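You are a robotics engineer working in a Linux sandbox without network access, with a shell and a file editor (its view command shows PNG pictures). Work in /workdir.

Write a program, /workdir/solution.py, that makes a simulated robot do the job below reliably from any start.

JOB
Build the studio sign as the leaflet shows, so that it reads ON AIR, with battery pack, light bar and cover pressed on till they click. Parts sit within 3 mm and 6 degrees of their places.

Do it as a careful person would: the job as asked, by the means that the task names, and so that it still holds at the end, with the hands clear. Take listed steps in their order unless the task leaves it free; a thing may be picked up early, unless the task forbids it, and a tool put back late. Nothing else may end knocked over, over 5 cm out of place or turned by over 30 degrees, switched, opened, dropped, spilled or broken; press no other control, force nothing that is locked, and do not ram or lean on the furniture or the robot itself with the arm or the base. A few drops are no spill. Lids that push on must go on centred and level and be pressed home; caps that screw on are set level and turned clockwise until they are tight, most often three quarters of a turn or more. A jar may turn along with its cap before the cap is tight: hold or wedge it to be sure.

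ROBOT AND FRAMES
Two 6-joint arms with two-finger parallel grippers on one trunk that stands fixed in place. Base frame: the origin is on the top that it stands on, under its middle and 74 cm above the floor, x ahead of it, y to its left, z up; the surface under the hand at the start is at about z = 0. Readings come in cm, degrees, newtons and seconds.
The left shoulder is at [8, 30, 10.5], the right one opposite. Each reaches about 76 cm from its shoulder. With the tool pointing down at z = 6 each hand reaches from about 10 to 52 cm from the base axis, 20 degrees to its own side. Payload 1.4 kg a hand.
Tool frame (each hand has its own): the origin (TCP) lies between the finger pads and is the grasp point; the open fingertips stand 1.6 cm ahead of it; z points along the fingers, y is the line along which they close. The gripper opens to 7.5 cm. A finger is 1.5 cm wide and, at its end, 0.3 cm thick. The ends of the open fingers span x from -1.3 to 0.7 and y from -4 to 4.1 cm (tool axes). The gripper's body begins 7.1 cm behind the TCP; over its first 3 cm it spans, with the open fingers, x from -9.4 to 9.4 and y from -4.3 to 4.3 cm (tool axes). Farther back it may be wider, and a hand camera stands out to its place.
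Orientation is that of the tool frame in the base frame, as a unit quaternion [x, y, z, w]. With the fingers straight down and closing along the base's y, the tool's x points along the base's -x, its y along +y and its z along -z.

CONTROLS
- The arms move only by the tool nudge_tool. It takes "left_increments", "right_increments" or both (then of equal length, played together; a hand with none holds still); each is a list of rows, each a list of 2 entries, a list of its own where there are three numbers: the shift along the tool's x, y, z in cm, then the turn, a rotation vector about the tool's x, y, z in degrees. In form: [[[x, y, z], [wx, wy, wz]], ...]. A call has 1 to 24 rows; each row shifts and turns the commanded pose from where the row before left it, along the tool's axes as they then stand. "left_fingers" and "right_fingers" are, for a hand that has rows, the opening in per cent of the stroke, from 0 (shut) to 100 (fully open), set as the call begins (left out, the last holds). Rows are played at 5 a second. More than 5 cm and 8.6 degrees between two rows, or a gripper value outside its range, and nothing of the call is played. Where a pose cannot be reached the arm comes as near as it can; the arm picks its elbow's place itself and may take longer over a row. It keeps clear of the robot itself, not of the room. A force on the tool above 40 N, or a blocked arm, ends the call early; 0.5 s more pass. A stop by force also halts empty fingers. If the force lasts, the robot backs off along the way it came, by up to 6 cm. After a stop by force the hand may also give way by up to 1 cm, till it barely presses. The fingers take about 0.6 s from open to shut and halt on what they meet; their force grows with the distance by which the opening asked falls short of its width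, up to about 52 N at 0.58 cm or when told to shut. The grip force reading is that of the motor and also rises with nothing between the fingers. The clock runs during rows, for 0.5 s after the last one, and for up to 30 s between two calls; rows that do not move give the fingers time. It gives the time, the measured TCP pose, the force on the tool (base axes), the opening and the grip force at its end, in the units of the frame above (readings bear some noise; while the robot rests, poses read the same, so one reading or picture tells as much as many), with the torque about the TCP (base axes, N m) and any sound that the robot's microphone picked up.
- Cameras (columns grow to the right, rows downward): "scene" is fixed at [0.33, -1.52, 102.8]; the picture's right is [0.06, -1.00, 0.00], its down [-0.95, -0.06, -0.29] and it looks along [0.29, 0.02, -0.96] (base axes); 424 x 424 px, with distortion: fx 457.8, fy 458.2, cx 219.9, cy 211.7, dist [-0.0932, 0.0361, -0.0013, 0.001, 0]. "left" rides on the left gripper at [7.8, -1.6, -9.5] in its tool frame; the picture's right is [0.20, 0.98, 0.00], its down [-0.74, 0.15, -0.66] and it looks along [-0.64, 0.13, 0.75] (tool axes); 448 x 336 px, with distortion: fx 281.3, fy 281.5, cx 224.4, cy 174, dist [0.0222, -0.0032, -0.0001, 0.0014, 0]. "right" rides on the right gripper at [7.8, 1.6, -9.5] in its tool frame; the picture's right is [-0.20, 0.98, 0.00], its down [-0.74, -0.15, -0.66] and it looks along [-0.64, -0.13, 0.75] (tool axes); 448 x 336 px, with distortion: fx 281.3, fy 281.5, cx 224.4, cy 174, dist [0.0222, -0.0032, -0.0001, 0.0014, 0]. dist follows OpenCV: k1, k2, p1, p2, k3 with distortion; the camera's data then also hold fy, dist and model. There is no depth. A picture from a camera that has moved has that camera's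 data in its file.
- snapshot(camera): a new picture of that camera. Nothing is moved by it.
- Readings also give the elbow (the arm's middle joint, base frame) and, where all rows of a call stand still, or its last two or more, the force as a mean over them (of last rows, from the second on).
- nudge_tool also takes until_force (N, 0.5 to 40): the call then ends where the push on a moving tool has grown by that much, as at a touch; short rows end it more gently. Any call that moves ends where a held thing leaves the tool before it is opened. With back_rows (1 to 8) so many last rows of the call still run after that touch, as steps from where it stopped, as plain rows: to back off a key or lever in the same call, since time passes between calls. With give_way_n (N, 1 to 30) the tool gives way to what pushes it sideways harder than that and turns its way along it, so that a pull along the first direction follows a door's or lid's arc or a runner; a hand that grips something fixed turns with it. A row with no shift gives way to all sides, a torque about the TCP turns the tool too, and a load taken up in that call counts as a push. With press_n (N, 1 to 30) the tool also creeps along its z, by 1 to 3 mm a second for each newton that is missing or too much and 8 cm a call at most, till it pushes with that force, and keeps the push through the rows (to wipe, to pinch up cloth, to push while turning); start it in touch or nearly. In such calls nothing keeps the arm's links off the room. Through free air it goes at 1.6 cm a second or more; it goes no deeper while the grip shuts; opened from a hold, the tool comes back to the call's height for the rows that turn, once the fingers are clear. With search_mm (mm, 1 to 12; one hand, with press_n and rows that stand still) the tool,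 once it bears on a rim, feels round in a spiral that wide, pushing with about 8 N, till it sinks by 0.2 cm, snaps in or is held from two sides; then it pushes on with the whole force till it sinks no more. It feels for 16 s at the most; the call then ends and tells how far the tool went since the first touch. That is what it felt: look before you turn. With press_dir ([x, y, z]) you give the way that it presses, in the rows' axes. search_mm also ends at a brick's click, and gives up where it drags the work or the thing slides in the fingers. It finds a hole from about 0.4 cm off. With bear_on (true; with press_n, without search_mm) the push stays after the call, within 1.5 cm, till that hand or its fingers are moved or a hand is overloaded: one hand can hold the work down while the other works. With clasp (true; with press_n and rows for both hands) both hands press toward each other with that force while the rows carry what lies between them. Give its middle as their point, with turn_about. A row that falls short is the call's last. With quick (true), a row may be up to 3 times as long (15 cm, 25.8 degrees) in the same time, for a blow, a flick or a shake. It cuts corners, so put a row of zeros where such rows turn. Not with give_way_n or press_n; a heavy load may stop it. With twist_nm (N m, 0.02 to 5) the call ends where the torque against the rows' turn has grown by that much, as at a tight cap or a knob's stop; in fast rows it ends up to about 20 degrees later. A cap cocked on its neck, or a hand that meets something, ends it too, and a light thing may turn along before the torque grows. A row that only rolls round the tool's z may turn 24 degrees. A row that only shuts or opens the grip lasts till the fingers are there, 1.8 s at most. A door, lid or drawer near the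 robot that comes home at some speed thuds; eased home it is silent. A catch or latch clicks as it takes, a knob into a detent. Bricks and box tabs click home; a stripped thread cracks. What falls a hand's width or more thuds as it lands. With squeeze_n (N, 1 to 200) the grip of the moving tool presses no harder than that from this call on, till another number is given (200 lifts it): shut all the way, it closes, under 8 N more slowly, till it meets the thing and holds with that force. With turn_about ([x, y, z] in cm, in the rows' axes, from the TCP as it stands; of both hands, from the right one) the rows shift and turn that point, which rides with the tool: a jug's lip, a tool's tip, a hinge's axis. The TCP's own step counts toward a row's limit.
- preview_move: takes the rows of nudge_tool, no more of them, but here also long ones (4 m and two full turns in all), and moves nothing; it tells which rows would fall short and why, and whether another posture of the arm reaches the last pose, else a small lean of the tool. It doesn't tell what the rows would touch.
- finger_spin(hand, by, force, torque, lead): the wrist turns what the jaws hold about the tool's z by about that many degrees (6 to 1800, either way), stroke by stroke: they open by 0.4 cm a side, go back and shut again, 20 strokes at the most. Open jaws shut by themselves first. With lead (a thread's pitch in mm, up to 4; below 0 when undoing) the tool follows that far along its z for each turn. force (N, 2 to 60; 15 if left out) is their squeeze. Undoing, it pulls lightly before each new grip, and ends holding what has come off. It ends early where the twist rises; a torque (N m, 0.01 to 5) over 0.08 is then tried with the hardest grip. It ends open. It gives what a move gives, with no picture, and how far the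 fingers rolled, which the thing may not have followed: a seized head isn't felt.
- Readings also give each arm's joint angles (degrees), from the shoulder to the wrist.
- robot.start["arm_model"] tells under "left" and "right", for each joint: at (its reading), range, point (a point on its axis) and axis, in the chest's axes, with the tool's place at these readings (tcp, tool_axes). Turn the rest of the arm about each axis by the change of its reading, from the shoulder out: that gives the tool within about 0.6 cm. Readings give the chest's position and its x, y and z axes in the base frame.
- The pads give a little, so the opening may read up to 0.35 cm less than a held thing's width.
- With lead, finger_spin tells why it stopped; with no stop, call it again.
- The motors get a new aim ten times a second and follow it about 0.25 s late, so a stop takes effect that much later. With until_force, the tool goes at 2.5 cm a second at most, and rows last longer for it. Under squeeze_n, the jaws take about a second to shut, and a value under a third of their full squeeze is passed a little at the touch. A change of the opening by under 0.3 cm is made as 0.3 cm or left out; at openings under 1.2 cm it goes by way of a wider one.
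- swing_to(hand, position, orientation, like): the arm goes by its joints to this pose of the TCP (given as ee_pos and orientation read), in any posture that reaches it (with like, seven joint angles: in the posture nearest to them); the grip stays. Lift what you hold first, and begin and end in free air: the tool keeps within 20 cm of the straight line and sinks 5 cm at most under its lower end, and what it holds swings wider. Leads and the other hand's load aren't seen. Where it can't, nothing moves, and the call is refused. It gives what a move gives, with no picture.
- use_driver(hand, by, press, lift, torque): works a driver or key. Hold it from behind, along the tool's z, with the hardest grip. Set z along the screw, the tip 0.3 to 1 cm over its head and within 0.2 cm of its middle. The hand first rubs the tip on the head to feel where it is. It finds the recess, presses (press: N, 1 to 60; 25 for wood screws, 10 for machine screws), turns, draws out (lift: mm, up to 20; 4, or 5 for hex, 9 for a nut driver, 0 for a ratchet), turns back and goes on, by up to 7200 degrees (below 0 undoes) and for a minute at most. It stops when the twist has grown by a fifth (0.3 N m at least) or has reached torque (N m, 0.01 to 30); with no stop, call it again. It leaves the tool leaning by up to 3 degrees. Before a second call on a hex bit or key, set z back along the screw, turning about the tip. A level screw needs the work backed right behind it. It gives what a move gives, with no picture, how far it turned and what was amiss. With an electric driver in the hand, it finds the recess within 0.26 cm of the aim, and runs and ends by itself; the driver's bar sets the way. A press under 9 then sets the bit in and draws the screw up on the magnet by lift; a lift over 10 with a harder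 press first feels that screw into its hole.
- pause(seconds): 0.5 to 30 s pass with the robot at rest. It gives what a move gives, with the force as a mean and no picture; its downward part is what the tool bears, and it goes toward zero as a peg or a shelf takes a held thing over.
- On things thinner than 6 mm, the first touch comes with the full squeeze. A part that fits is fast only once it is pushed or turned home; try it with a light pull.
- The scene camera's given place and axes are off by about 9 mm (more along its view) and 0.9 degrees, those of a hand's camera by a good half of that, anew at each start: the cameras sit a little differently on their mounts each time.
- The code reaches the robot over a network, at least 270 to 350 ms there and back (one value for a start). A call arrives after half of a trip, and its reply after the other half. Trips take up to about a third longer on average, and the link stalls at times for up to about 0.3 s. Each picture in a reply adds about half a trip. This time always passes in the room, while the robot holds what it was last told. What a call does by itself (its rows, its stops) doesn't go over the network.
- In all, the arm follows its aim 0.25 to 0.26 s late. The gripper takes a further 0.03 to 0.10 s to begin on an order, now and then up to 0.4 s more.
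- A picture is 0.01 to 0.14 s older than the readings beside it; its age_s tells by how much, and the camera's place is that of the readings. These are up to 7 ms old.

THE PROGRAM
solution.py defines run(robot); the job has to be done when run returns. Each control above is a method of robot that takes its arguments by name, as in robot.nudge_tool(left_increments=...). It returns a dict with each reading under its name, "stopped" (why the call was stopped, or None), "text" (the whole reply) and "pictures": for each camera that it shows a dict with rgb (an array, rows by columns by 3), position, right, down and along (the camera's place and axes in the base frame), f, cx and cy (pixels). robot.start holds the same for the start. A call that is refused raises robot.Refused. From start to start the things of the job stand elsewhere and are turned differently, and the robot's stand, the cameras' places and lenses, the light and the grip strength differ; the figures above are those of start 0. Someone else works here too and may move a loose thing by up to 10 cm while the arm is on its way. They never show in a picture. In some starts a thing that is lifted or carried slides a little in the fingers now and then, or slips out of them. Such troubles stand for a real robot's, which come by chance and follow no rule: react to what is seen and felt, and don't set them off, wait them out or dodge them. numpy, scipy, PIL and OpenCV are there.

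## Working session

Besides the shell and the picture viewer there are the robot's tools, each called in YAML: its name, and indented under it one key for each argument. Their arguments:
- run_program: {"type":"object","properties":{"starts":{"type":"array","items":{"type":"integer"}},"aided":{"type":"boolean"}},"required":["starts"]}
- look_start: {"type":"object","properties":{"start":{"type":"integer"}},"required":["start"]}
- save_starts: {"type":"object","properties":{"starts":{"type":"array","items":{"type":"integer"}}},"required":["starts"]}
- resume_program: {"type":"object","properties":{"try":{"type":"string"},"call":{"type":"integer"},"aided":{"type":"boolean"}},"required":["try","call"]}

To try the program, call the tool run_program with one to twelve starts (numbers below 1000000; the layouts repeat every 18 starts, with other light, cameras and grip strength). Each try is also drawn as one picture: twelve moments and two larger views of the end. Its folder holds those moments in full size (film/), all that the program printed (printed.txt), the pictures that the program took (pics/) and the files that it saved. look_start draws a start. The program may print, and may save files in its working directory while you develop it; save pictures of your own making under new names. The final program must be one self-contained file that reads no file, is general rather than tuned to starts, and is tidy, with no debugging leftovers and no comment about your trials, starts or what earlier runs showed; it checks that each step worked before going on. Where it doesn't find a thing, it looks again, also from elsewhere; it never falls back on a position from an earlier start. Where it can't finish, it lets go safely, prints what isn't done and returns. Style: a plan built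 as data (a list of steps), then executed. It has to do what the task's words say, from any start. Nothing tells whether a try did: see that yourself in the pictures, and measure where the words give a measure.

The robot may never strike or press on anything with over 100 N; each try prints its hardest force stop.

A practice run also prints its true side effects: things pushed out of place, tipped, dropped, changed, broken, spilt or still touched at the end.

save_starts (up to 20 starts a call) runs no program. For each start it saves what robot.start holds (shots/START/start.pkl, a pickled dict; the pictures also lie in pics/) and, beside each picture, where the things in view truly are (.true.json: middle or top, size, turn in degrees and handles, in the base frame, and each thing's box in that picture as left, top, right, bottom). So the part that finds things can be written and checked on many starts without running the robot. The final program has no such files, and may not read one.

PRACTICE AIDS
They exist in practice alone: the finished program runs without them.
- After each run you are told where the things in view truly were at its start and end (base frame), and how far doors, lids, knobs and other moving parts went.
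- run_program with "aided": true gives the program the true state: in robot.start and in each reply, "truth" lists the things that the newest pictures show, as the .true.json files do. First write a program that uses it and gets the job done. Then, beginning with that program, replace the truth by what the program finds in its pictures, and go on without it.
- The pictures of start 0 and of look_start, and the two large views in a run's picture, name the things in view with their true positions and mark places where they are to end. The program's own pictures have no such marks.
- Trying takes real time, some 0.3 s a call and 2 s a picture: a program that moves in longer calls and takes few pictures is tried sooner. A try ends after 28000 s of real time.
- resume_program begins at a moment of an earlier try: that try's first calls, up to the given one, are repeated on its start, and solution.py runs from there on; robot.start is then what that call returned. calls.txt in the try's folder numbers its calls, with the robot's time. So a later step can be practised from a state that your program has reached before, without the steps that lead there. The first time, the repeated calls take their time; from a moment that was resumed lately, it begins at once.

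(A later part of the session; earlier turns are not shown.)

```bash
cd /workdir; cat src/i_eyes.py src/j_plan.py
```

```text
# ---------------------------------------------------------------- looking

def corners(obstacle):
    T, half = obstacle
    return apply(T, lattice(*[(-h, h) for h in half]))


def ramp(values, no, yes):
    return np.clip(2 * (values - no) / (yes - no) - 1, -1, 1)


def tints(rgb):
    """Warmth, greenness and lightness, on a log scale."""
    r, g, b = np.moveaxis(np.log(rgb + 4), -1, 0)
    return np.stack([r - b, g - (r + b) / 2, (r + g + b) / 3], -1)


def find_board(view):
    """The pose, in the frame of the view, of the board: in any light the coolest large thing. None if it is not seen."""
    xs, ys = np.arange(-5, 80, 0.5), np.arange(-85, 85, 0.5)
    pixels = view.project(lattice(xs, ys, [BOARD_TOP])).reshape(len(xs), len(ys), 2)
    (warm, green, _), shown = np.moveaxis(view.lookup(tints(view.rgb), pixels), -1, 0), view.lookup(view.free, pixels)
    blue = np.minimum(ramp(warm - np.percentile(warm[shown], 6), 0.36, 0.16), ramp(green, -0.2, -0.1))
    top_view = (blue * shown).astype(np.float32)
    best = (1500, None)
    for turn in range(-20, 21, 2):
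        local = lattice(np.arange(-22, 22.1, 0.5), np.arange(-42, 42.1, 0.5), [0]) @ rot(Z, turn)
        beyond = (np.abs(local[:, :2]) - BOARD_HALF).max(1)
        plinth = (np.abs(local[:, :2] - (PLINTH_X, 0)) < PLINTH_HALF).all(1)
        template = np.where(plinth, -1, np.where(beyond < 0, 1, -1.0 * (beyond < 3))).reshape(89, 169)
        match = cv2.matchTemplate(top_view, template.astype(np.float32), cv2.TM_CCORR)
        i, j = np.unravel_index(match.argmax(), match.shape)
        if match[i, j] > best[0]:
            best = (match[i, j], pose(rot(Z, turn), (xs[i] + 22, ys[j] + 42, 0)))
    return best[1]


def tool_orientations():
    return np.array([rot(Z, turn) @ rot(Y, pitch) @ rot(X, roll) @ DOWN
                     for turn in range(0, 360, 15) for pitch in range(-42, 43, 12) for roll in range(-40, 41, 20)])


ORIENTATIONS = tool_orientations()
SURPRISE = np.diag([0.2, 0.2, 0.2, 0.25, 0.25, 0.25]) ** 2


class Eyes:
    """Takes pictures, ties them to the site and finds places to look from."""

    def __init__(self, robot, world):
        self.robot, self.world = robot, world
        self.scene_pose = None

    def picture(self, camera):
        return View(self.robot.snapshot(camera=camera)["pictures"][camera], camera)

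    def occluders(self, skip=()):
        return [(SITE, np.eye(4))] + [(part.shape, part.pose) for part in self.world.standing(skip)] + [
            (arm.part.shape, arm.pose() @ arm.hold) for arm in self.world.arms.values()
            if arm.part is not None and arm.part not in skip]

    def hide_arms(self, view, grow=2, subject=None):
        """Masks the arms in a view; given the points of a subject, only those links that stand before it."""
        view.free, view.ridge_maps = view.frame, {}
        for arm in self.world.arms.values():
            if arm is not view.arm:
                boxes = arm.boxes()
                hulls = [apply(arm.pose(), hull) for hull in finger_hulls(arm.opening)] + [
                    corners(b) for b in boxes[:4] + boxes[7:] if subject is None or screened([b], subject, view.T[:3, 3]).any()]
                view.free = view.free & ~cover(view, hulls, grow)
        return view

    def hidden_by(self, arm, q):
        """The share of the table before the robot that an arm would hide from the scene camera."""
        table = lattice(np.arange(14, 56, 3), np.arange(-45, 46, 3), [1])
        return screened(arm.boxes(q), table, np.array(self.robot.start["pictures"]["scene"]["position"])).mean()

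    def match_site(self, view, pivot, covariance):
        others = self.occluders()[1:]
        return match_edges(lambda motion: edge_samples([view], SITE, np.eye(4), [(shape, motion @ T) for shape, T in others],
                                                       motion), pivot, covariance)

    def find_site(self):
        """Finds the board in the scene picture, and from it where the robot stands."""
        view = self.hide_arms(self.picture("scene"), 4)
        board = find_board(view)
        if board is None:
            raise Trouble("the work board is not to be seen")
        given = view.T
        view.T = inv(board) @ given
        motion, _, fit = self.match_site(view, np.zeros(3), np.diag([1, 1, 0.7, 0.7, 0.7, 1.5]) ** 2)
        view.T = inv(motion) @ view.T
        if fit.mean() < 0.3:
            raise Trouble("the work board is not clearly seen")
        self.scene_pose = view.T
        turn = rot(Z, rotvec(given[:3, :3] @ view.T[:3, :3].T)[2])
        self.world.calibration.stand = inv(pose(turn, (given[:3, 3] - turn @ view.T[:3, 3]) * (1, 1, 0)))
        return view

    def scene(self):
        view = self.picture("scene")
        view.T = self.scene_pose
        return self.hide_arms(view)

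    def calibrate_mount(self, arm):
        shots = []
        for opening in (4.5, 2.0, STROKE):
            arm.fingers(opening)
            shots.append((self.picture(arm.side), arm.opening))
        arm.mount, fit = fit_mount(arm.side, shots)
        return fit

    def look(self, arm):
        """A picture of the arm's camera, placed by the edges of the site, which also calibrates the arm."""
        view = self.picture(arm.side)
        arm.note(inverse(arm.side, view.T @ inv(nominal_mount(arm.side))))
        view.arm = arm
        view.T = arm.pose() @ arm.mount
        view.frame = view.frame & ~gripper_mask(view, arm.mount, arm.opening)
        self.register(self.hide_arms(view))
        return view

    def register(self, view):
        """Learns from the site's edges in a view where its arm really is. A poor match calls for a wider search."""
        arm, calibration = view.arm, self.world.calibration
        pivot, doubt = arm.pose()[:3, 3], calibration.uncertainty(arm.side, arm.q, arm.pose()[:3, 3])
        spread = doubt + SURPRISE
        motion, samples, fit = self.match_site(view, pivot, spread)
        view.fit = 0
        if len(fit) > 250 and fit.mean() < 0.6:
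            wider = self.match_site(view, pivot, spread + 25 * SURPRISE)
            if wider[2].mean() > max(0.62, fit.mean() + 0.1):
                motion, samples, fit = wider
                spread = spread + 25 * SURPRISE
                calibration.forget(arm.side)
        if len(fit) < 20 or fit.mean() < (0.45 if np.trace(doubt[:3, :3]) < 1 else 0.62):
            return
        _, points, tangents = samples[0]
        axis = np.abs(tangents).argmax(1)
        sound = np.array([fit[axis == k].sum() > 3 + 0.33 * (axis == k).sum() for k in range(3)])[axis]
        if sound.sum() >= max(15, len(sound) / 2):
            _, H, g, _ = fit_motion([(view, points[sound], tangents[sound])], pivot, spread, (2, 2), motion)
            calibration.learn(arm.side, arm.q, pivot, H, -g)
            view.T, view.fit = arm.pose() @ arm.mount, fit.mean()

    def fit_part(self, part, place, views, covariance):
        """The pose near place that best suits the views, and how well it does (0 to 1).

        A row of lamps looks much the same when it is a whole lamp further on, so the nearest such pose is taken.
        """
        others = self.occluders([part])
        views = [self.hide_arms(view, subject=apply(place, part.shape.points)) for view in views]
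        motion, _, fit = match_edges(lambda motion: edge_samples(views, part.shape, place, others, motion),
                                     apply(place, part.middle), covariance)
        lamps_off = 0 if part.lamps is None else round((inv(place) @ motion @ place)[0, 3] / LAMP_PITCH)
        return motion @ place @ shift(-lamps_off * LAMP_PITCH, 0, 0), fit.mean()

    def measure_held(self, arm, views, slack):
        """Where the part sits in the hand, and how well that suits the views; slack is how far (cm) it may have slid."""
        tool, hold = arm.pose(), arm.grasp.between_pads(arm.hold)
        lever = apply(hold, arm.part.middle) - (0, 0, 0.5)
        spread = np.diag([slack, 0.04, slack, 0.5, 1 + 8 * slack, 0.5]) ** 2
        J = np.kron(np.eye(2), tool[:3, :3]) @ np.block([[np.eye(3), np.radians(np.cross(np.eye(3), lever)).T],
                                                         [np.zeros((3, 3)), np.eye(3)]])
        place, fit = self.fit_part(arm.part, tool @ hold, views, J @ spread @ J.T)
        return inv(tool) @ place, fit

    def in_sight(self, eye, points, skip=(), screens=()):
        """The share of the points that nothing known hides from the eye."""
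        hidden = screened(list(screens) + self.world.surroundings, points, eye)
        for shape, T in self.occluders(skip):
            hidden |= shape.hides(T, points, eye)
        return 1 - hidden.mean()

    def vantages(self, arms, points, distance, dislike, skip=(), keep_clear=()):
        """Arms and postures that show the points, the best first; dislike rates lines of sight (unit vectors, n by 3)."""
        target, found = np.mean(points, 0), []
        for arm in arms:
            obstacles = self.world.obstacles() + self.world.rooted(self.world.other(arm)) + grown(keep_clear, self.world.berth())
            costs, postures = [], []
            for scale, column, row in lattice((0.75, 1, 1.25, 1.6, 2.1), (-0.2, 0, 0.2), (-0.18, -0.38)):
                sight = ORIENTATIONS @ arm.mount[:3, :3] @ unit((column, row, 1))
                T = np.tile(np.eye(4), (len(sight), 1, 1))
                T[:, :3, :3] = ORIENTATIONS
                T[:, :3, 3] = target - scale * distance * sight - ORIENTATIONS @ arm.mount[:3, 3]
                q = arm.joints(T)
                usable = (leeway(q) > 3) & (T[:, 2, 3] > ABOVE_LOOSE_THINGS + 1.6)
                local = ((points - T[:, None, :3, 3]) @ ORIENTATIONS - arm.mount[:3, 3]) @ arm.mount[:3, :3]
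                u, v = local[..., 0] / local[..., 2], local[..., 1] / local[..., 2]
                framed = (np.abs(u) < 0.72) & (v > -0.56) & ((v < -0.06) | (np.abs(u) < 0.15) & (v < 0.3))
                cost = (dislike(sight) + 2.5 * abs(math.log(scale)) + 2 * abs(column) + 4 * (1 - framed.mean(1))
                        + np.linalg.norm((q - arm.q) * JOINT_LEVER, axis=1) / 80 + self.world.disfavour(sight) / 2
                        + np.maximum(0, q[:, 0] - 50) * np.maximum(0, -q[:, 1]) / 250)
                costs.append(cost[usable])
                postures.append(q[usable])
            costs, postures = np.concatenate(costs), np.vstack(postures)
            mine = []
            for batch in np.array_split(np.argsort(costs), 1 + len(costs) // 200):
                if not len(batch) or len(mine) >= 12 and costs[batch[0]] > sorted(c for c, _, _ in mine)[4] or len(mine) > 80:
                    break
                centres, radii, T = self.world.balls(arm, postures[batch], STROKE)
                room = self.world.room(arm, postures[batch], STROKE, obstacles)
                for k in np.flatnonzero(((centres[..., 2] - radii).min(1) > ABOVE_LOOSE_THINGS)
                                        & (room > self.world.margin(arm, postures[batch[0]]) + 0.3)):
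                    q = postures[batch[k]]
                    if all(np.abs(q - other).max() > 10 for _, _, other in mine):
                        seen = self.in_sight(apply(T[k], arm.mount[:3, 3]), points, skip, keep_clear)
                        mine.append((costs[batch[k]] + 6 * (1 - seen), arm, q))
            found += mine
        return [(arm, q) for _, arm, q in sorted(found, key=lambda option: option[0])]

    def go_to_see(self, arms, points, distance, dislike, skip=(), keep_clear=()):
        """Takes one of the arms, which must be empty, to where it sees the points well; None if none can get there."""
        tried = []
        for arm, q in self.vantages(arms, points, distance, dislike, skip, keep_clear):
            if len(tried) < 4 and all(other is not arm or np.abs(q - before).max() > 20 for other, before in tried):
                tried.append((arm, q))
                path = self.world.way(arm, q, 0 if keep_clear else 2)
                if path:
                    self.world.go_along(arm, path)
                    if arm.opening < STROKE - 0.4:
                        arm.fingers(STROKE)
                    return arm
        return None


# ---------------------------------------------------------------- choosing hands and grasps

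LIFT, RELEASE_GAP = 3.0, 1.0
APPROACH_GAP = 2.4
PICK_STYLES = ((APPROACH_GAP, 0, 0), (1.3, 0, 1.5), (1.3, 6, 5), (1.3, -6, 5), (1.2, 12, 10), (1.2, -12, 10),
               (1.6, 20, 17), (1.6, -20, 17))
ATTITUDES = [np.eye(3)] + [rot(axis, angle) for axis in (X, Y) for angle in (-90, 90)]
MEETING_TURNS = Rotation.random(1500, random_state=1).as_matrix()
MEETING_PLACES = lattice((24, 31), (-9, 0, 9), (21, 28))


def stand_off(part, grasp):
    """How far the hand goes back from a grasp until its fingertips are well clear of the part."""
    return apply(inv(grasp.T), part.shape.corners)[:, 2].min().clip(-4.5, 0) * -1 + 3.6


class Option:
    """One way of doing a move, with its cost."""

    def __init__(self, cost, arm, grasp, **details):
        self.cost, self.arm, self.grasp, self.lean = cost, arm, grasp, np.eye(4)
        self.__dict__.update(details)


def cheapest(options):
    return min(options, key=lambda option: option.cost, default=None)


class Planner:
    """Works out which hand takes a part, how, and whether it must be set down or handed over on its way."""

    def __init__(self, world):
        self.world = world
        self.rooted = None

    def strain(self, arm, tools):
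        """A cost for each run of tool poses (..., k, 4, 4); infinite where one is out of reach."""
        q = arm.joints(tools)
        spare = np.fmin(leeway(q), 1 + (q[..., 2] - JOINT_LOW[2]) / 2).min(-1)
        return np.where(spare > 2, 12 / np.maximum(spare, 2), np.inf)

    def tightness(self, arm, tools, opening, obstacles):
        """A cost for poses that lead away from a part, the first of them at the part; infinite where one collides."""
        centres, radii, _ = self.world.balls(arm, arm.joints(tools), opening)
        radii = radii + 0.4 * (radii > 1.5)
        obstacles = obstacles + self.rooted[self.world.other(arm).side]
        room = np.minimum(clearance(centres, radii, obstacles, 2), self.world.own_clearance(arm, centres, radii))
        return math.inf if room.min() < 0.1 or room[-1] < 0.4 else 1.2 / (room[1:].min() + 0.15)

    def ways_in(self, part, grasp, place, lean=np.eye(4)):
        back = stand_off(part, grasp)
        return np.array([place @ grasp.T @ lean @ shift(0, 0, -d) for d in (0, 1, (1 + back) / 2, back)])

    def pick(self, arm, part, grasp, place, obstacles, styles):
        """The grasp as an option, with a narrower opening or a sideways lean if the room calls for it."""
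        if (place @ grasp.T)[2, 2] > -0.3:
            return None
        best = None
        for extra, angle, penalty in styles:
            if best and grasp.cost + penalty > best.cost:
                break
            opening = min(STROKE, grasp.width + extra)
            lean = turn_at(rot(X, angle), FINGERTIP) @ shift(0, 0, -opening / 2 * math.sin(math.radians(abs(angle))))
            tools = self.ways_in(part, grasp, place, lean)
            cost = grasp.cost + penalty + self.strain(arm, np.vstack([tools, [shift(0, 0, LIFT) @ tools[0]]]))
            if np.isfinite(cost):
                cost += self.tightness(arm, tools, opening, obstacles)
            if cost < (best.cost if best else math.inf):
                best = Option(cost, arm, grasp, opening=opening, lean=lean)
        return best

    def put(self, arm, part, grasp, place, rise, obstacles):
        """The cost of lowering the part onto a place from rise above it, letting go and drawing back."""
        down = np.array([shift(0, 0, h) @ place @ grasp.T for h in (0, 1, rise / 2, rise)])
        away = self.ways_in(part, grasp, place)
        cost = grasp.cost + self.strain(arm, np.vstack([down, away]))
        if np.isfinite(cost):
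            cost += max(0, arm.drag(down[-1]) - 8) / 2
        for tools, opening in ((away, grasp.width + RELEASE_GAP), (down, grasp.width)):
            if np.isfinite(cost):
                cost += self.tightness(arm, tools, opening, obstacles) / 2
        return cost

    def survey(self):
        self.rooted = {side: self.world.rooted(arm) for side, arm in self.world.arms.items()}

    def picks(self, part, place, grasps, styles=PICK_STYLES):
        self.survey()
        obstacles = self.world.obstacles([part])
        found = [self.pick(arm, part, grasp, place, obstacles, styles) for arm in self.world.arms.values() for grasp in grasps]
        return [option for option in found if option]

    def seatings(self, part, holds=None):
        obstacles = self.world.obstacles([part])
        holds = holds or [(arm, grasp) for arm in self.world.arms.values() for grasp in part.grasps]
        found = [cheapest(Option(self.put(arm, part, grasp, seat, part.depth + 2, obstacles) + 1.5 * grasp.cost,
                                 arm, grasp, seat=seat) for seat in part.seats)
                 for arm, grasp in holds if grasp.T[2, 2] < -0.3]
        return [option for option in found if np.isfinite(option.cost)]

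    def spots(self, part, attitude):
        """Free places on the board or the table for the part, turned about the vertical from an attitude."""
        resting = pose(attitude) @ shift(-part.middle)
        resting[2, 3] -= apply(resting, part.shape.corners)[:, 2].min()
        reach = np.linalg.norm(apply(resting, part.shape.corners)[:, :2], axis=1).max()
        points = lattice(np.arange(-24, 12, 2.5), np.arange(-32, 33, 2.5))
        beyond = (np.abs(points) - BOARD_HALF).max(1)
        points = np.column_stack([points, np.where(beyond < 0, BOARD_TOP, 0)])[np.abs(beyond) > min(reach, 3.5) + 0.7]
        turns = np.array([pose(rot(Z, turn)) for turn in range(0, 360, 20)])
        places = np.array([shift(point) @ turns for point in points]).reshape(-1, 4, 4)
        feeler = np.unique(np.round(apply(resting, part.balls[:, :3]) * (1, 1, 0) / 1.5) * 1.5, axis=0) + (0, 0, 2.4)
        centres = feeler @ places[:, :3, :3].transpose(0, 2, 1) + places[:, None, :3, 3]
        obstacles = [b for b in self.world.obstacles([part]) if b is not BOARD]
        return places[clearance(centres, np.full(len(feeler), 2.3), obstacles) > 0] @ resting

    def relay(self, part, firsts, lasts, attitude=np.eye(3)):
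        """The best of the first holds for setting the part down so that one of the last holds can take it up."""
        places, obstacles = self.spots(part, attitude), self.world.obstacles([part])
        firsts, lasts = [sorted((o for o in options if attitude[2] @ o.grasp.T[:3, 2] < -0.3), key=lambda o: o.cost)[:14]
                         for options in (firsts, lasts)]
        if not (len(places) and firsts and lasts):
            return None
        tables = [np.array([o.cost + self.strain(o.arm, (places @ o.grasp.T @ shift(0, 0, -2))[:, None]) for o in options])
                  for options in (firsts, lasts)]
        hope = tables[0].min(0) + tables[1].min(0) + self.world.disfavour(places[:, :3, 0]) / 2
        best = None
        for k in np.argsort(hope)[:60]:
            if not hope[k] < (best.cost - 1.5 if best else math.inf):
                break
            first = cheapest(Option(firsts[i].cost + self.put(firsts[i].arm, part, firsts[i].grasp, places[k], LIFT, obstacles),
                                    firsts[i].arm, firsts[i].grasp) for i in np.argsort(tables[0][:, k])[:3])
            onward = [(lasts[i].cost, self.pick(lasts[i].arm, part, lasts[i].grasp, places[k], obstacles, PICK_STYLES[:1]))
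                      for i in np.argsort(tables[1][:, k])[:3]]
            cost = first.cost + min([c + option.cost for c, option in onward if option], default=math.inf)
            if cost < (best.cost if best else math.inf):
                best = Option(cost, first.arm, first.grasp, move="set down", place=places[k])
        return best

    def hand_gap(self, part, giver, taker):
        """The least gap between two hands on one part, while the one comes and the other leaves."""
        def hand(option, extra, back):
            return carried(option.grasp.T @ shift(0, 0, -back), gripper_balls(option.arm.mount, option.grasp.width + extra))

        holding, taking = hand(giver, 0, 0), hand(taker, 0, 0)
        return min([ball_gap(holding, hand(taker, APPROACH_GAP, back)) for back in (0, 2.5)]
                   + [ball_gap(taking, hand(giver, RELEASE_GAP, back)) for back in (0, 2.5)])

    def meeting(self, part, giver, taker, places, hope, obstacles):
        """The first of the places where both arms are clear of each other and of the room."""
        for k in np.argsort(hope)[:25]:
            if np.isinf(hope[k]):
                break
            tools = [self.ways_in(part, o.grasp, places[k])[[0, -1]] for o in (giver, taker)]
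            if np.isinf(self.strain(giver.arm, tools[0]) + self.strain(taker.arm, tools[1])):
                continue
            postures = [o.arm.joints(T) for o, T in zip((giver, taker), tools)]
            links = [link_boxes(self.world.calibration.forward(o.arm.side, q[0])[1]) for o, q in zip((giver, taker), postures)]
            if all(self.world.room(o.arm, q, o.grasp.width + 2, obstacles + other + grown(other[-1:], self.world.berth() - 1)).min() > 2.5
                   for o, q, other in zip((giver, taker), postures, links[::-1])):
                return k
        return None

    def hand_over(self, part, givers, takers):
        """The best pair of holds, and a place in the air where the part can go from the one to the other.

        The cameras should look down there, away from the leaflet and the wall, which are as white as the letters.
        """
        places = np.tile(np.eye(4), (len(MEETING_PLACES), len(MEETING_TURNS), 1, 1))
        places[..., :3, :3] = MEETING_TURNS
        places[..., :3, 3] = MEETING_PLACES[:, None] - MEETING_TURNS @ part.middle
        places = (self.world.calibration.base() @ places).reshape(-1, 4, 4)
        obstacles, tables, best = self.world.obstacles([part]), {}, None

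        def table(option):
            if option not in tables:
                tools = places @ option.grasp.T
                sight = tools[:, :3, :3] @ unit(FINGERTIP + Z - option.arm.mount[:3, 3])
                tables[option] = (self.strain(option.arm, tools[:, None]) + (1 + tools[:, 2, 2]) ** 2
                                  + 4 * np.maximum(0, sight @ unit(X + Z) + 0.35))
            return tables[option]

        pairs = sorted(((a.cost + b.cost, a, b) for a in givers for b in takers if a.arm is not b.arm), key=lambda p: p[0])
        for cost, giver, taker in pairs[:1500]:
            if best and cost + 3 > best.cost:
                break
            between = self.hand_gap(part, giver, taker)
            if between > 0.5:
                hope = table(giver) + table(taker) + self.world.disfavour(places[:, :3, 0])
                cost += 2 / between
                if cost + hope.min() < (best.cost if best else math.inf):
                    k = self.meeting(part, giver, taker, places, hope, obstacles)
                    if k is not None and cost + hope[k] < (best.cost if best else math.inf):
                        best = Option(cost + hope[k], giver.arm, giver.grasp, move="hand over", place=places[k], taker=taker)
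        return best

    def onward_holds(self, part, seatings):
        """All holds from which one more transfer should lead to a hold for seating."""
        found = []
        for arm in self.world.arms.values():
            takers = sorted((s for s in seatings if s.arm is not arm), key=lambda s: s.cost)[:6]
            for grasp in part.grasps:
                option = Option(grasp.cost + 4, arm, grasp)
                hand = carried(grasp.T, gripper_balls(arm.mount, grasp.width + RELEASE_GAP))
                if (grasp.T[2, 2] < -0.6 and (hand[:, 2] - hand[:, 3]).min() > 0.2
                        or any(self.hand_gap(part, option, taker) > 0.6 for taker in takers)):
                    found.append(option)
        return found

    def next_move(self, part, holds):
        """Of the holds that the part may be in, the best, with what to do next: seat, set down or hand over."""
        self.survey()
        seatings = self.seatings(part)
        options = [Option(hold.cost + s.cost, s.arm, s.grasp, move="seat", seat=s.seat) for hold in holds
                   for s in ([s for s in seatings if (s.arm, s.grasp) == (hold.arm, hold.grasp)]
                             if hold.grasp in part.grasps else self.seatings(part, [(hold.arm, hold.grasp)]))]

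        def consider(search, effort, lasts, *more):
            if holds and lasts and (cheapest(holds).cost + cheapest(lasts).cost + effort + 2
                                    < min([option.cost for option in options], default=math.inf)):
                option = search(part, holds, lasts, *more)
                if option:
                    option.cost += effort
                    options.append(option)

        consider(self.relay, 4, seatings * (not part.tall))
        consider(self.hand_over, 3, seatings)
        if not options:
            onward = self.onward_holds(part, seatings)
            consider(self.relay, 4, onward, max(ATTITUDES, key=lambda R: R[2] @ part.pose[2, :3]))
            consider(self.hand_over, 3, onward)
        if not options:
            raise Trouble(f"no way to take the {part.name} to its place")
        return cheapest(options)
```

```bash
cd /workdir; cat src/k_find.py
```

```text
# ---------------------------------------------------------------- finding the parts

LEVEL = np.diag([0.35, 0.35, 0.08, 0.6, 0.6, 6]) ** 2
PROPPED = np.diag([0.5, 0.5, 0.5, 4, 4, 4]) ** 2
IN_SLOT = np.diag([0.06, 0.06, 0.4, 1.5, 1.5, 1]) ** 2
VIEW_ERROR = np.diag([0.12, 0.12, 0.12, 0.5, 0.5, 0.5]) ** 2
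PATCH_MERIT, CLEAR_LEAD, CLEAR_EDGES, SIDES_TO_TRY = 0.09, 2.5, 0.45, 4
OVERVIEWS = lattice((-22, -4, 12), (-30, -10, 10, 28, 44), [1])


def ground(points):
    """The height of the table, the board or the plinth under points."""
    on_plinth = (np.abs(points[..., :2] - (PLINTH_X, 0)) < PLINTH_HALF).all(-1)
    return np.where(on_plinth, PLINTH_TOP, BOARD_TOP * (np.abs(points[..., :2]) < BOARD_HALF).all(-1))


def unsunk(part, T):
    """The pose, raised if it has the part sunk into the table or the board."""
    points = apply(T, part.shape.points)
    floor = BOARD_TOP * (np.abs(points[:, :2]) + 0.5 < BOARD_HALF).all(1)
    return shift(0, 0, max(0, (floor - points[:, 2]).max() - 0.1)) @ T


def askew(part, angle):
    """The pose, from its seat, of a short part with one end on the floor of its slot and the other on the rim."""
    end = np.sign(angle) * part.shape.high[0]
    return shift(part.depth / math.tan(math.radians(angle)) - end, 0, 0) @ pose(rot(Y, angle)) @ shift(-end, 0, 0)


def skin(view, part, T, spot):
    """The nearest point of the part's body in each small patch of the picture round a spot, and its paint.

    The metal bar mirrors what is round it, so only its upper face counts.
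    """
    points, paint, eye = apply(T, part.body), part.paint, view.T[:3, 3]
    if part.lamps is not None:
        above = part.body + part.grain * T[2, :3]
        upper = ((above < part.shape.low) | (above > part.shape.high)).any(1)
        points, paint = points[upper], paint[upper]
    order = np.linalg.norm(points - eye, axis=1).argsort()
    patches = np.floor(view.project(points[order]) * np.linalg.norm(spot - eye) / (1.5 * part.grain * view.f))
    nearest = order[np.unique(patches @ (1, 1e5), return_index=True)[1]]
    return points[nearest], paint[nearest]


def painted(view, points, paint):
    """How much the picture looks like the paint at each of the points."""
    return view.lookup(view.likeness, view.project(points), paint)


def glow(view, part, T, others):
    """Whether the face that should carry the part's lamps shows them (1), does not (-1) or cannot be seen (0)."""
    if part.lamps is None or T[:3, 2] @ unit(view.T[:3, 3] - T[:3, 3]) < 0.4:
        return 0
    face = apply(T, part.lamps)
    face = face[view.sees(face) & ~np.any([shape.hides(place, face, view.T[:3, 3]) for shape, place in others], 0)]
    if len(face) < 250:
        return 0
    share = (painted(view, face, YELLOW) > 0).mean()
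    return min(ramp(share, 0.01, 0.06), ramp(share, 0.6, 0.4))


def lamps_right(view, part, T, others):
    """The pose, turned upside down if that is how the lamps show."""
    return max((T, T @ part.upside_down), key=lambda place: glow(view, part, place, others))


class Guess:
    """A pose that a part may be in, near a spot, and how well it suits the last view that it was held against."""

    def __init__(self, part, T, spot=None):
        self.part, self.T = part, T
        self.spot = apply(T, part.middle) if spot is None else spot
        self.doubt, self.merit, self.edges, self.colour, self.shown = PROPPED, 0, 0, 0, 0

    def fitted(self, view, others, doubt, thorough=False):
        """A new guess, moved onto the edges in the view as far as the doubt allows."""
        part, pivot, T = self.part, apply(self.T, self.part.middle), lamps_right(view, self.part, self.T, others)
        if view.arm:
            doubt = doubt + view.arm.calibration.uncertainty(view.arm.side, view.arm.q, pivot)

        def sampler(motion):
            return edge_samples([view], part.shape, T, others, motion)

        if thorough:
            motion = match_edges(sampler, pivot, doubt)[0]
        else:
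            reaches = [r for r in (8, 6, 4, 4) if r < 0.5 * view.f / np.linalg.norm(pivot - view.T[:3, 3])]
            motion = fit_motion(sampler(np.eye(4)), pivot, doubt, reaches + [3, 3])[0]
        motion, H, _, fit = fit_motion(sampler(motion), pivot, doubt, (2, 2), motion)
        step, prior = untwist(motion, pivot), np.linalg.inv(doubt)
        guess = Guess(part, motion @ T, self.spot).rated(view, others)
        guess.doubt = np.linalg.inv(prior + H / 8) + VIEW_ERROR
        guess.edges = fit.sum() / max(len(fit), 20)
        guess.merit += 0.5 * part.grain * (fit - 0.4).sum() - 0.08 * step @ prior @ step
        return guess

    def rated(self, view, others):
        """Rates the guess by the colours alone."""
        part, eye = self.part, view.T[:3, 3]
        points, paint = skin(view, part, self.T, self.spot)
        shown = view.sees(points) & ~np.any([shape.hides(T, points, eye) for shape, T in others], 0)
        colours, self.shown = painted(view, points, paint) * shown, shown.mean()
        lit = glow(view, part, self.T, others)
        self.colour = 1 if lit > 0.8 else colours.sum() / max(np.count_nonzero(colours), 15)
        self.merit = PATCH_MERIT * colours.sum() + 2 * lit
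        return self

    def faces(self, view):
        """How squarely the view shows the side that tells how the part is turned."""
        return abs(self.T[:3, :3] @ self.part.face @ unit(apply(self.T, self.part.middle) - view.T[:3, 3]))

    def sound(self):
        return self.edges > 0.35 and self.colour > 0.25 and self.edges + self.colour / 3 > 0.66


def rough_guesses(view, part, spot, reach, each):
    """For each way of resting, so many different poses near a spot whose paint suits the picture best."""
    steps = 1.5 * part.grain * np.arange(-(reach // (1.5 * part.grain)), reach // (1.5 * part.grain) + 1)
    places = lattice(spot[0] + steps, spot[1] + steps, [0])
    places[:, 2] = ground(places)
    middle, found = places[len(places) // 2], []
    for rest in part.rests:
        guesses = []
        for turn in range(0, 180 if len(part.symmetries) > 1 and abs(rest[2, 2]) > 0.9 else 360, 4 if part.long else 10):
            T = pose(rot(Z, turn)) @ rest
            points, paint = skin(view, part, shift(middle) @ T, spot)
            scores = painted(view, points - middle + places[:, None], paint).sum(1)
            guesses.append(Guess(part, shift(places[scores.argmax()]) @ T, spot))
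            guesses[-1].merit = PATCH_MERIT * scores.max()
        found += best_of(guesses, each)
    return found


def best_of(guesses, count):
    """The best guesses that are not alike."""
    kept = []
    for guess in sorted(guesses, key=lambda guess: -guess.merit):
        if len(kept) < count and all(guess.part is not other.part or guess.part.apart(guess.T, other.T) > 1.2 for other in kept):
            kept.append(guess)
    return kept


class Finder:
    """Finds loose parts by their colour and tells them apart by their shape."""

    def __init__(self, world, eyes):
        self.world, self.eyes = world, eyes
        self.blues = {"scene": [], "left": [], "right": []}

    def study(self, view, sought):
        """Rates every pixel for each paint, from -1 to 1, but no higher than 0 where something else is known to be."""
        on_board = cover(view, [corners(BOARD)[1::2] * (0.97, 0.99, 1)], 0) & ~cover(view, [corners(PLINTH)], 3)
        tint = tints(view.rgb)
        samples = tint[on_board & view.free]
        if len(samples) > 2000:
            self.blues[view.camera].append(np.median(samples[samples[:, 0] < np.percentile(samples[:, 0], 15) + 0.2], 0))
        board = np.median(self.blues[view.camera] or sum(self.blues.values(), []), 0)
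        warm, green, light = np.moveaxis(tint - board, -1, 0)
        grey = np.minimum.reduce([ramp(warm, 0.18, 0.36), ramp(warm - 0.25 * on_board, 0.8, 0.66), ramp(abs(green), 0.16, 0.08)])
        likeness = np.stack([np.minimum(grey, ramp(light, -0.8, -0.4)), ramp(green, 0.15, 0.35),
                             np.maximum(np.minimum(grey, ramp(light, 0.2, -0.2)), ramp(light, -0.5, -0.9)),
                             ramp(green, -0.2, -0.45), np.minimum(ramp(green, 0.04, 0.14), ramp(warm, 0.4, 0.6))], -1)
        feet = [(self.world.calibration.base() @ T, half) for T, half in FEET]
        known = cover(view, [corners(b) for b in self.world.surroundings + feet]
                      + [[(*xy, PLINTH_TOP) for xy in slot] for slot in SLOTS], 1)
        known |= cover(view, [corners(b) for b in HOLDERS], 1) & (light < 0.5)
        for colour in range(YELLOW):
            alike = [apply(part.pose, part.shape.corners) for part in self.world.standing(sought) if colour in part.paint]
            likeness[(known | cover(view, alike, 1)) & (likeness[..., colour] > 0), colour] = 0
        view.likeness, view.bright = (likeness * view.free[..., None]).astype(np.float32), light > 0.3
        return view

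    def find_leaflet(self, view):
        """Finds the leaflet on its easel behind the board; if it does not show, its whole row is kept out of."""
        self.world.surroundings = list(NEIGHBOURS)
        self.study(view, [])
        across = np.arange(-LEAFLET_HALF - 3, LEAFLET_HALF + 3.1, 0.25)
        strip = apply(LEAFLET, lattice([0], across, (0.6, 1.2, 1.8, 2.4)))
        weights = np.repeat(np.where(np.abs(across) < LEAFLET_HALF, 1, -1), 4)
        places = np.arange(-15, 15, 0.25)
        scores = painted(view, strip + places[:, None, None] * Y, WHITE) @ weights / len(weights)
        y, half = (places[scores.argmax()], LEAFLET_HALF + 0.4) if scores.max() > 0.4 else (0, LEAFLET_HALF + 9)
        self.world.surroundings.append(box((-0.3, y - half, 0), (15, y + half, 30), LEAFLET))

    def patches(self, view, parts):
        """The middles of the patches of the parts' colour that nothing known accounts for, the largest first."""
        part, size = parts[0], 4 if view.arm else 2
        mask = (self.study(view, parts).likeness[..., part.colour] > 0) & (view.bright | (part.colour != WHITE))
        labels, count = ndimage.label(ndimage.binary_opening(mask, np.ones((size, size))), np.ones((3, 3)))
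        height = np.mean([apply(rest, part.middle)[2] for rest in part.rests]) + BOARD_TOP
        found = []
        for label in range(1, count + 1):
            points = view.at_height(np.argwhere(labels == label)[:, ::-1], height)
            spot, length = points.mean(0), np.linalg.norm(np.ptp(points, axis=0))
            area = len(points) * (np.linalg.norm(spot - view.T[:3, 3]) / view.f) ** 2
            if (area > 4 and length > 7 if part.long else area > 0.8 and length < 16) and self.world.on_bench(spot):
                found.append((area, spot))
        return [spot for _, spot in sorted(found, key=lambda patch: -patch[0])]

    def identify(self, view, sought, hint):
        """The best guesses for what a close view shows where the hint is."""
        others, parts = self.eyes.occluders(sought), self.kin(hint.part)
        rough = [guess for part in parts for guess in rough_guesses(view, part, hint.spot, 2.5, 4)]
        seats = [Guess(part, part.seats[0] @ turn, hint.spot) for part in parts for turn in (np.eye(4), HALF_TURN)
                 if np.linalg.norm(apply(part.seats[0], part.middle) - hint.spot) < 4]
        leaning = [Guess(seat.part, seat.T @ askew(seat.part, angle), hint.spot)
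                   for seat in seats if not seat.part.long for angle in (-29, -21, 21, 29)]
        level = best_of([guess.fitted(view, others, LEVEL) for guess in rough + [hint]]
                        + [guess.fitted(view, others, IN_SLOT) for guess in seats]
                        + [guess.fitted(view, others, PROPPED) for guess in leaning], 8)
        propped = [guess.fitted(view, others, PROPPED, rank < 3) for rank, guess in enumerate([hint] + level)]
        for guess in propped:
            guess.merit -= 1
        return best_of(level + propped, 2)

    def close_view(self, hint, parts, sights=()):
        """A view of the telling side of what the hint suggests, along another line than the sights; None if out of reach."""
        part, T = hint.part, hint.T

        def dislike(sight):
            return (12 * (np.abs(sight @ T[:3, :3] @ part.face) - 0.77) ** 2 + 4 * (sight @ T[:3, 0]) ** 2
                    + sum(4 * np.exp(-((sight - old) ** 2).sum(1) / 0.25) for old in sights))

        arm = self.eyes.go_to_see(self.world.free_arms(), apply(T, part.shape.corners), 26 if part.long else 16, dislike, parts)
        return arm and self.study(self.eyes.look(arm), parts)

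    def inspect(self, part, T, parts):
        """Looks at what seems to be the part, or another of the parts, from more sides if need be, and notes what it is."""
        hint, sights, best, credit = Guess(part, T), [], None, 0
        for _ in range(SIDES_TO_TRY):
            view = self.close_view(hint, parts, sights)
            if view is None:
                break
            sights.append(unit(hint.spot - view.T[:3, 3]))
            first, *rest = self.identify(view, parts, hint)
            print('   inspect', view.arm.side, '%.2f' % view.fit, hint.spot, *[describe(g) for g in (first, *rest)], 'f%.2f' % first.faces(view))  #DBG
            clear = min(1, first.edges / CLEAR_EDGES, (first.merit - max([guess.merit for guess in rest], default=0)) / CLEAR_LEAD)
            if first.faces(view) < 0.45 or view.sees(apply(first.T, first.part.shape.corners)).sum() < 7:
                clear /= 4
            if first.sound() and first.shown > 0.4 and clear > credit:
                best, credit = first, clear
            if credit == 1 or first.colour < 0:
                break
            if first.colour > 0.3:
                hint = Guess(first.part, first.T)
        if best and (best.part.doubt is None or credit >= best.part.credit):
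            for other in self.kin(part):
                if other.pose is not None and np.linalg.norm(apply(other.pose, other.middle) - apply(best.T, best.part.middle)) < 1.2:
                    other.lose(other.pose)
            best.part.pose, best.part.doubt, best.part.credit = unsunk(best.part, best.T), best.doubt, credit
            print('  found', best.part.name, 'credit %.2f' % credit, off_truth(best.part, best.T))  #DBG

    def sight(self, part, view):
        """Corrects the pose of a known part by a close view."""
        guess = Guess(part, part.pose).fitted(self.study(view, [part]), self.eyes.occluders([part]), part.doubt + LEVEL / 2, True)
        print('   sight', '%.2f' % view.fit, describe(guess), untwist(guess.T @ inv(part.pose), guess.spot), off_truth(part, guess.T))  #DBG
        if guess.edges < 0.4 or guess.colour < (0.2 if guess.faces(view) > 0.3 else -1) or gap(guess.T, part.pose)[1] > 25:
            part.doubt = None
            raise Trouble(f"the {part.name} is not as it was")
        part.pose, part.doubt = guess.T, guess.doubt
        return part.pose

    def confirm(self, part):
        """Looks whether a part that has been let go stands in its slot, the right way round."""
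        seat, others = part.seats[0], self.eyes.occluders([part])
        part.doubt = None
        view = self.close_view(Guess(part, seat), [part])
        if view:
            guess, *rest = best_of([Guess(part, seat @ turn).fitted(view, others, IN_SLOT, True) for turn in (np.eye(4), HALF_TURN)], 2)
            print('  confirm', view.arm.side, '%.2f' % view.fit, *[describe(g) for g in (guess, *rest)], untwist(guess.T @ inv(seat), seat[:3, 3]), 'apart %.2f' % part.apart(guess.T, seat), off_truth(part, seat))  #DBG
            if guess.sound() or guess.edges > 0.5 and guess.colour > 0:
                part.pose, part.doubt = guess.T, guess.doubt
        if not part.is_home():
            part.doubt = None
            self.locate(part)

    def review(self):
        """Looks from above whether the loose parts are still where they were, and finds again those that are not."""
        loose = [part for part in self.world.standing() if not part.seated]
        view = self.study(self.eyes.scene(), loose)
        for part in loose:
            guess = Guess(part, part.pose).rated(view, self.eyes.occluders([part]))
            if guess.shown > 0.4 and guess.colour < -0.6 and (guess.faces(view) > 0.3 or not part.tall):
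                print('  gone', describe(guess), off_truth(part, part.pose))  #DBG
                part.doubt = None
        for part in loose:
            self.locate(part)

    def outlooks(self, near):
        """Views to search, with ever more effort: from above as things are, with the arms aside, then from the hands."""
        yield self.eyes.scene()
        self.world.park()
        yield self.eyes.scene()
        for place in sorted(OVERVIEWS, key=lambda place: np.linalg.norm(place - near)):
            arm = self.eyes.go_to_see(self.world.free_arms(), place + lattice((-6, 6), (-9, 9), [0]), 32,
                                      lambda sight: 6 * (1 + sight[:, 2]))
            if arm:
                yield self.eyes.look(arm)
                yield self.eyes.scene()

    def kin(self, part):
        """The loose parts that look like this one from afar."""
        return [other for other in self.world.parts.values()
                if (other.colour, other.long) == (part.colour, part.long) and not (other.seated or self.world.holder(other))]

    def missing(self, part):
        return [other for other in self.kin(part) if not other.is_known()]

    def search(self, view, part, tried):
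        """Inspects all in a view that looks like the part; no spot is tried more than twice."""
        done = []
        while self.missing(part):
            parts = self.missing(part)
            spots = [spot for spot in self.patches(view, parts)
                     if sum(np.linalg.norm((spot - old)[:2]) < 1.5 for old in tried + done) < 2]
            if not spots:
                return
            done.append(spots[0])
            tried.append(spots[0])
            rough = [guess for some in parts for guess in rough_guesses(view, some, spots[0], 5 if part.long else 2, 1)]
            hint = best_of(rough, 1)[0]
            if hint.merit > 1.5:
                self.inspect(hint.part, hint.T, parts)

    def locate(self, part):
        """Makes sure that the part's pose is known from a close look. Letters that turn up on the way are noted too.

        A doubtful find is taken only when some more searching has brought nothing better.
        """
        if part.doubt is None and part.pose is not None:
            self.inspect(part, part.pose, [part])
        if part.is_known():
            return
        if part.doubt is None:
            part.lose(part.last_pose if part.pose is None else part.pose)
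        tried = []
        for count, view in enumerate(self.outlooks(np.zeros(3) if part.last_pose is None else part.last_pose[:3, 3])):
            self.search(view, part, tried)
            if count == 1 and part.doubt is None and part.last_pose is not None:
                self.inspect(part, part.last_pose, self.missing(part))
            if part.is_known() or part.doubt is not None and count > 6 * self.world.failures:
                break
        if part.doubt is None:
            raise Trouble(f"the {part.name} is nowhere to be seen")
        part.credit = 1
```

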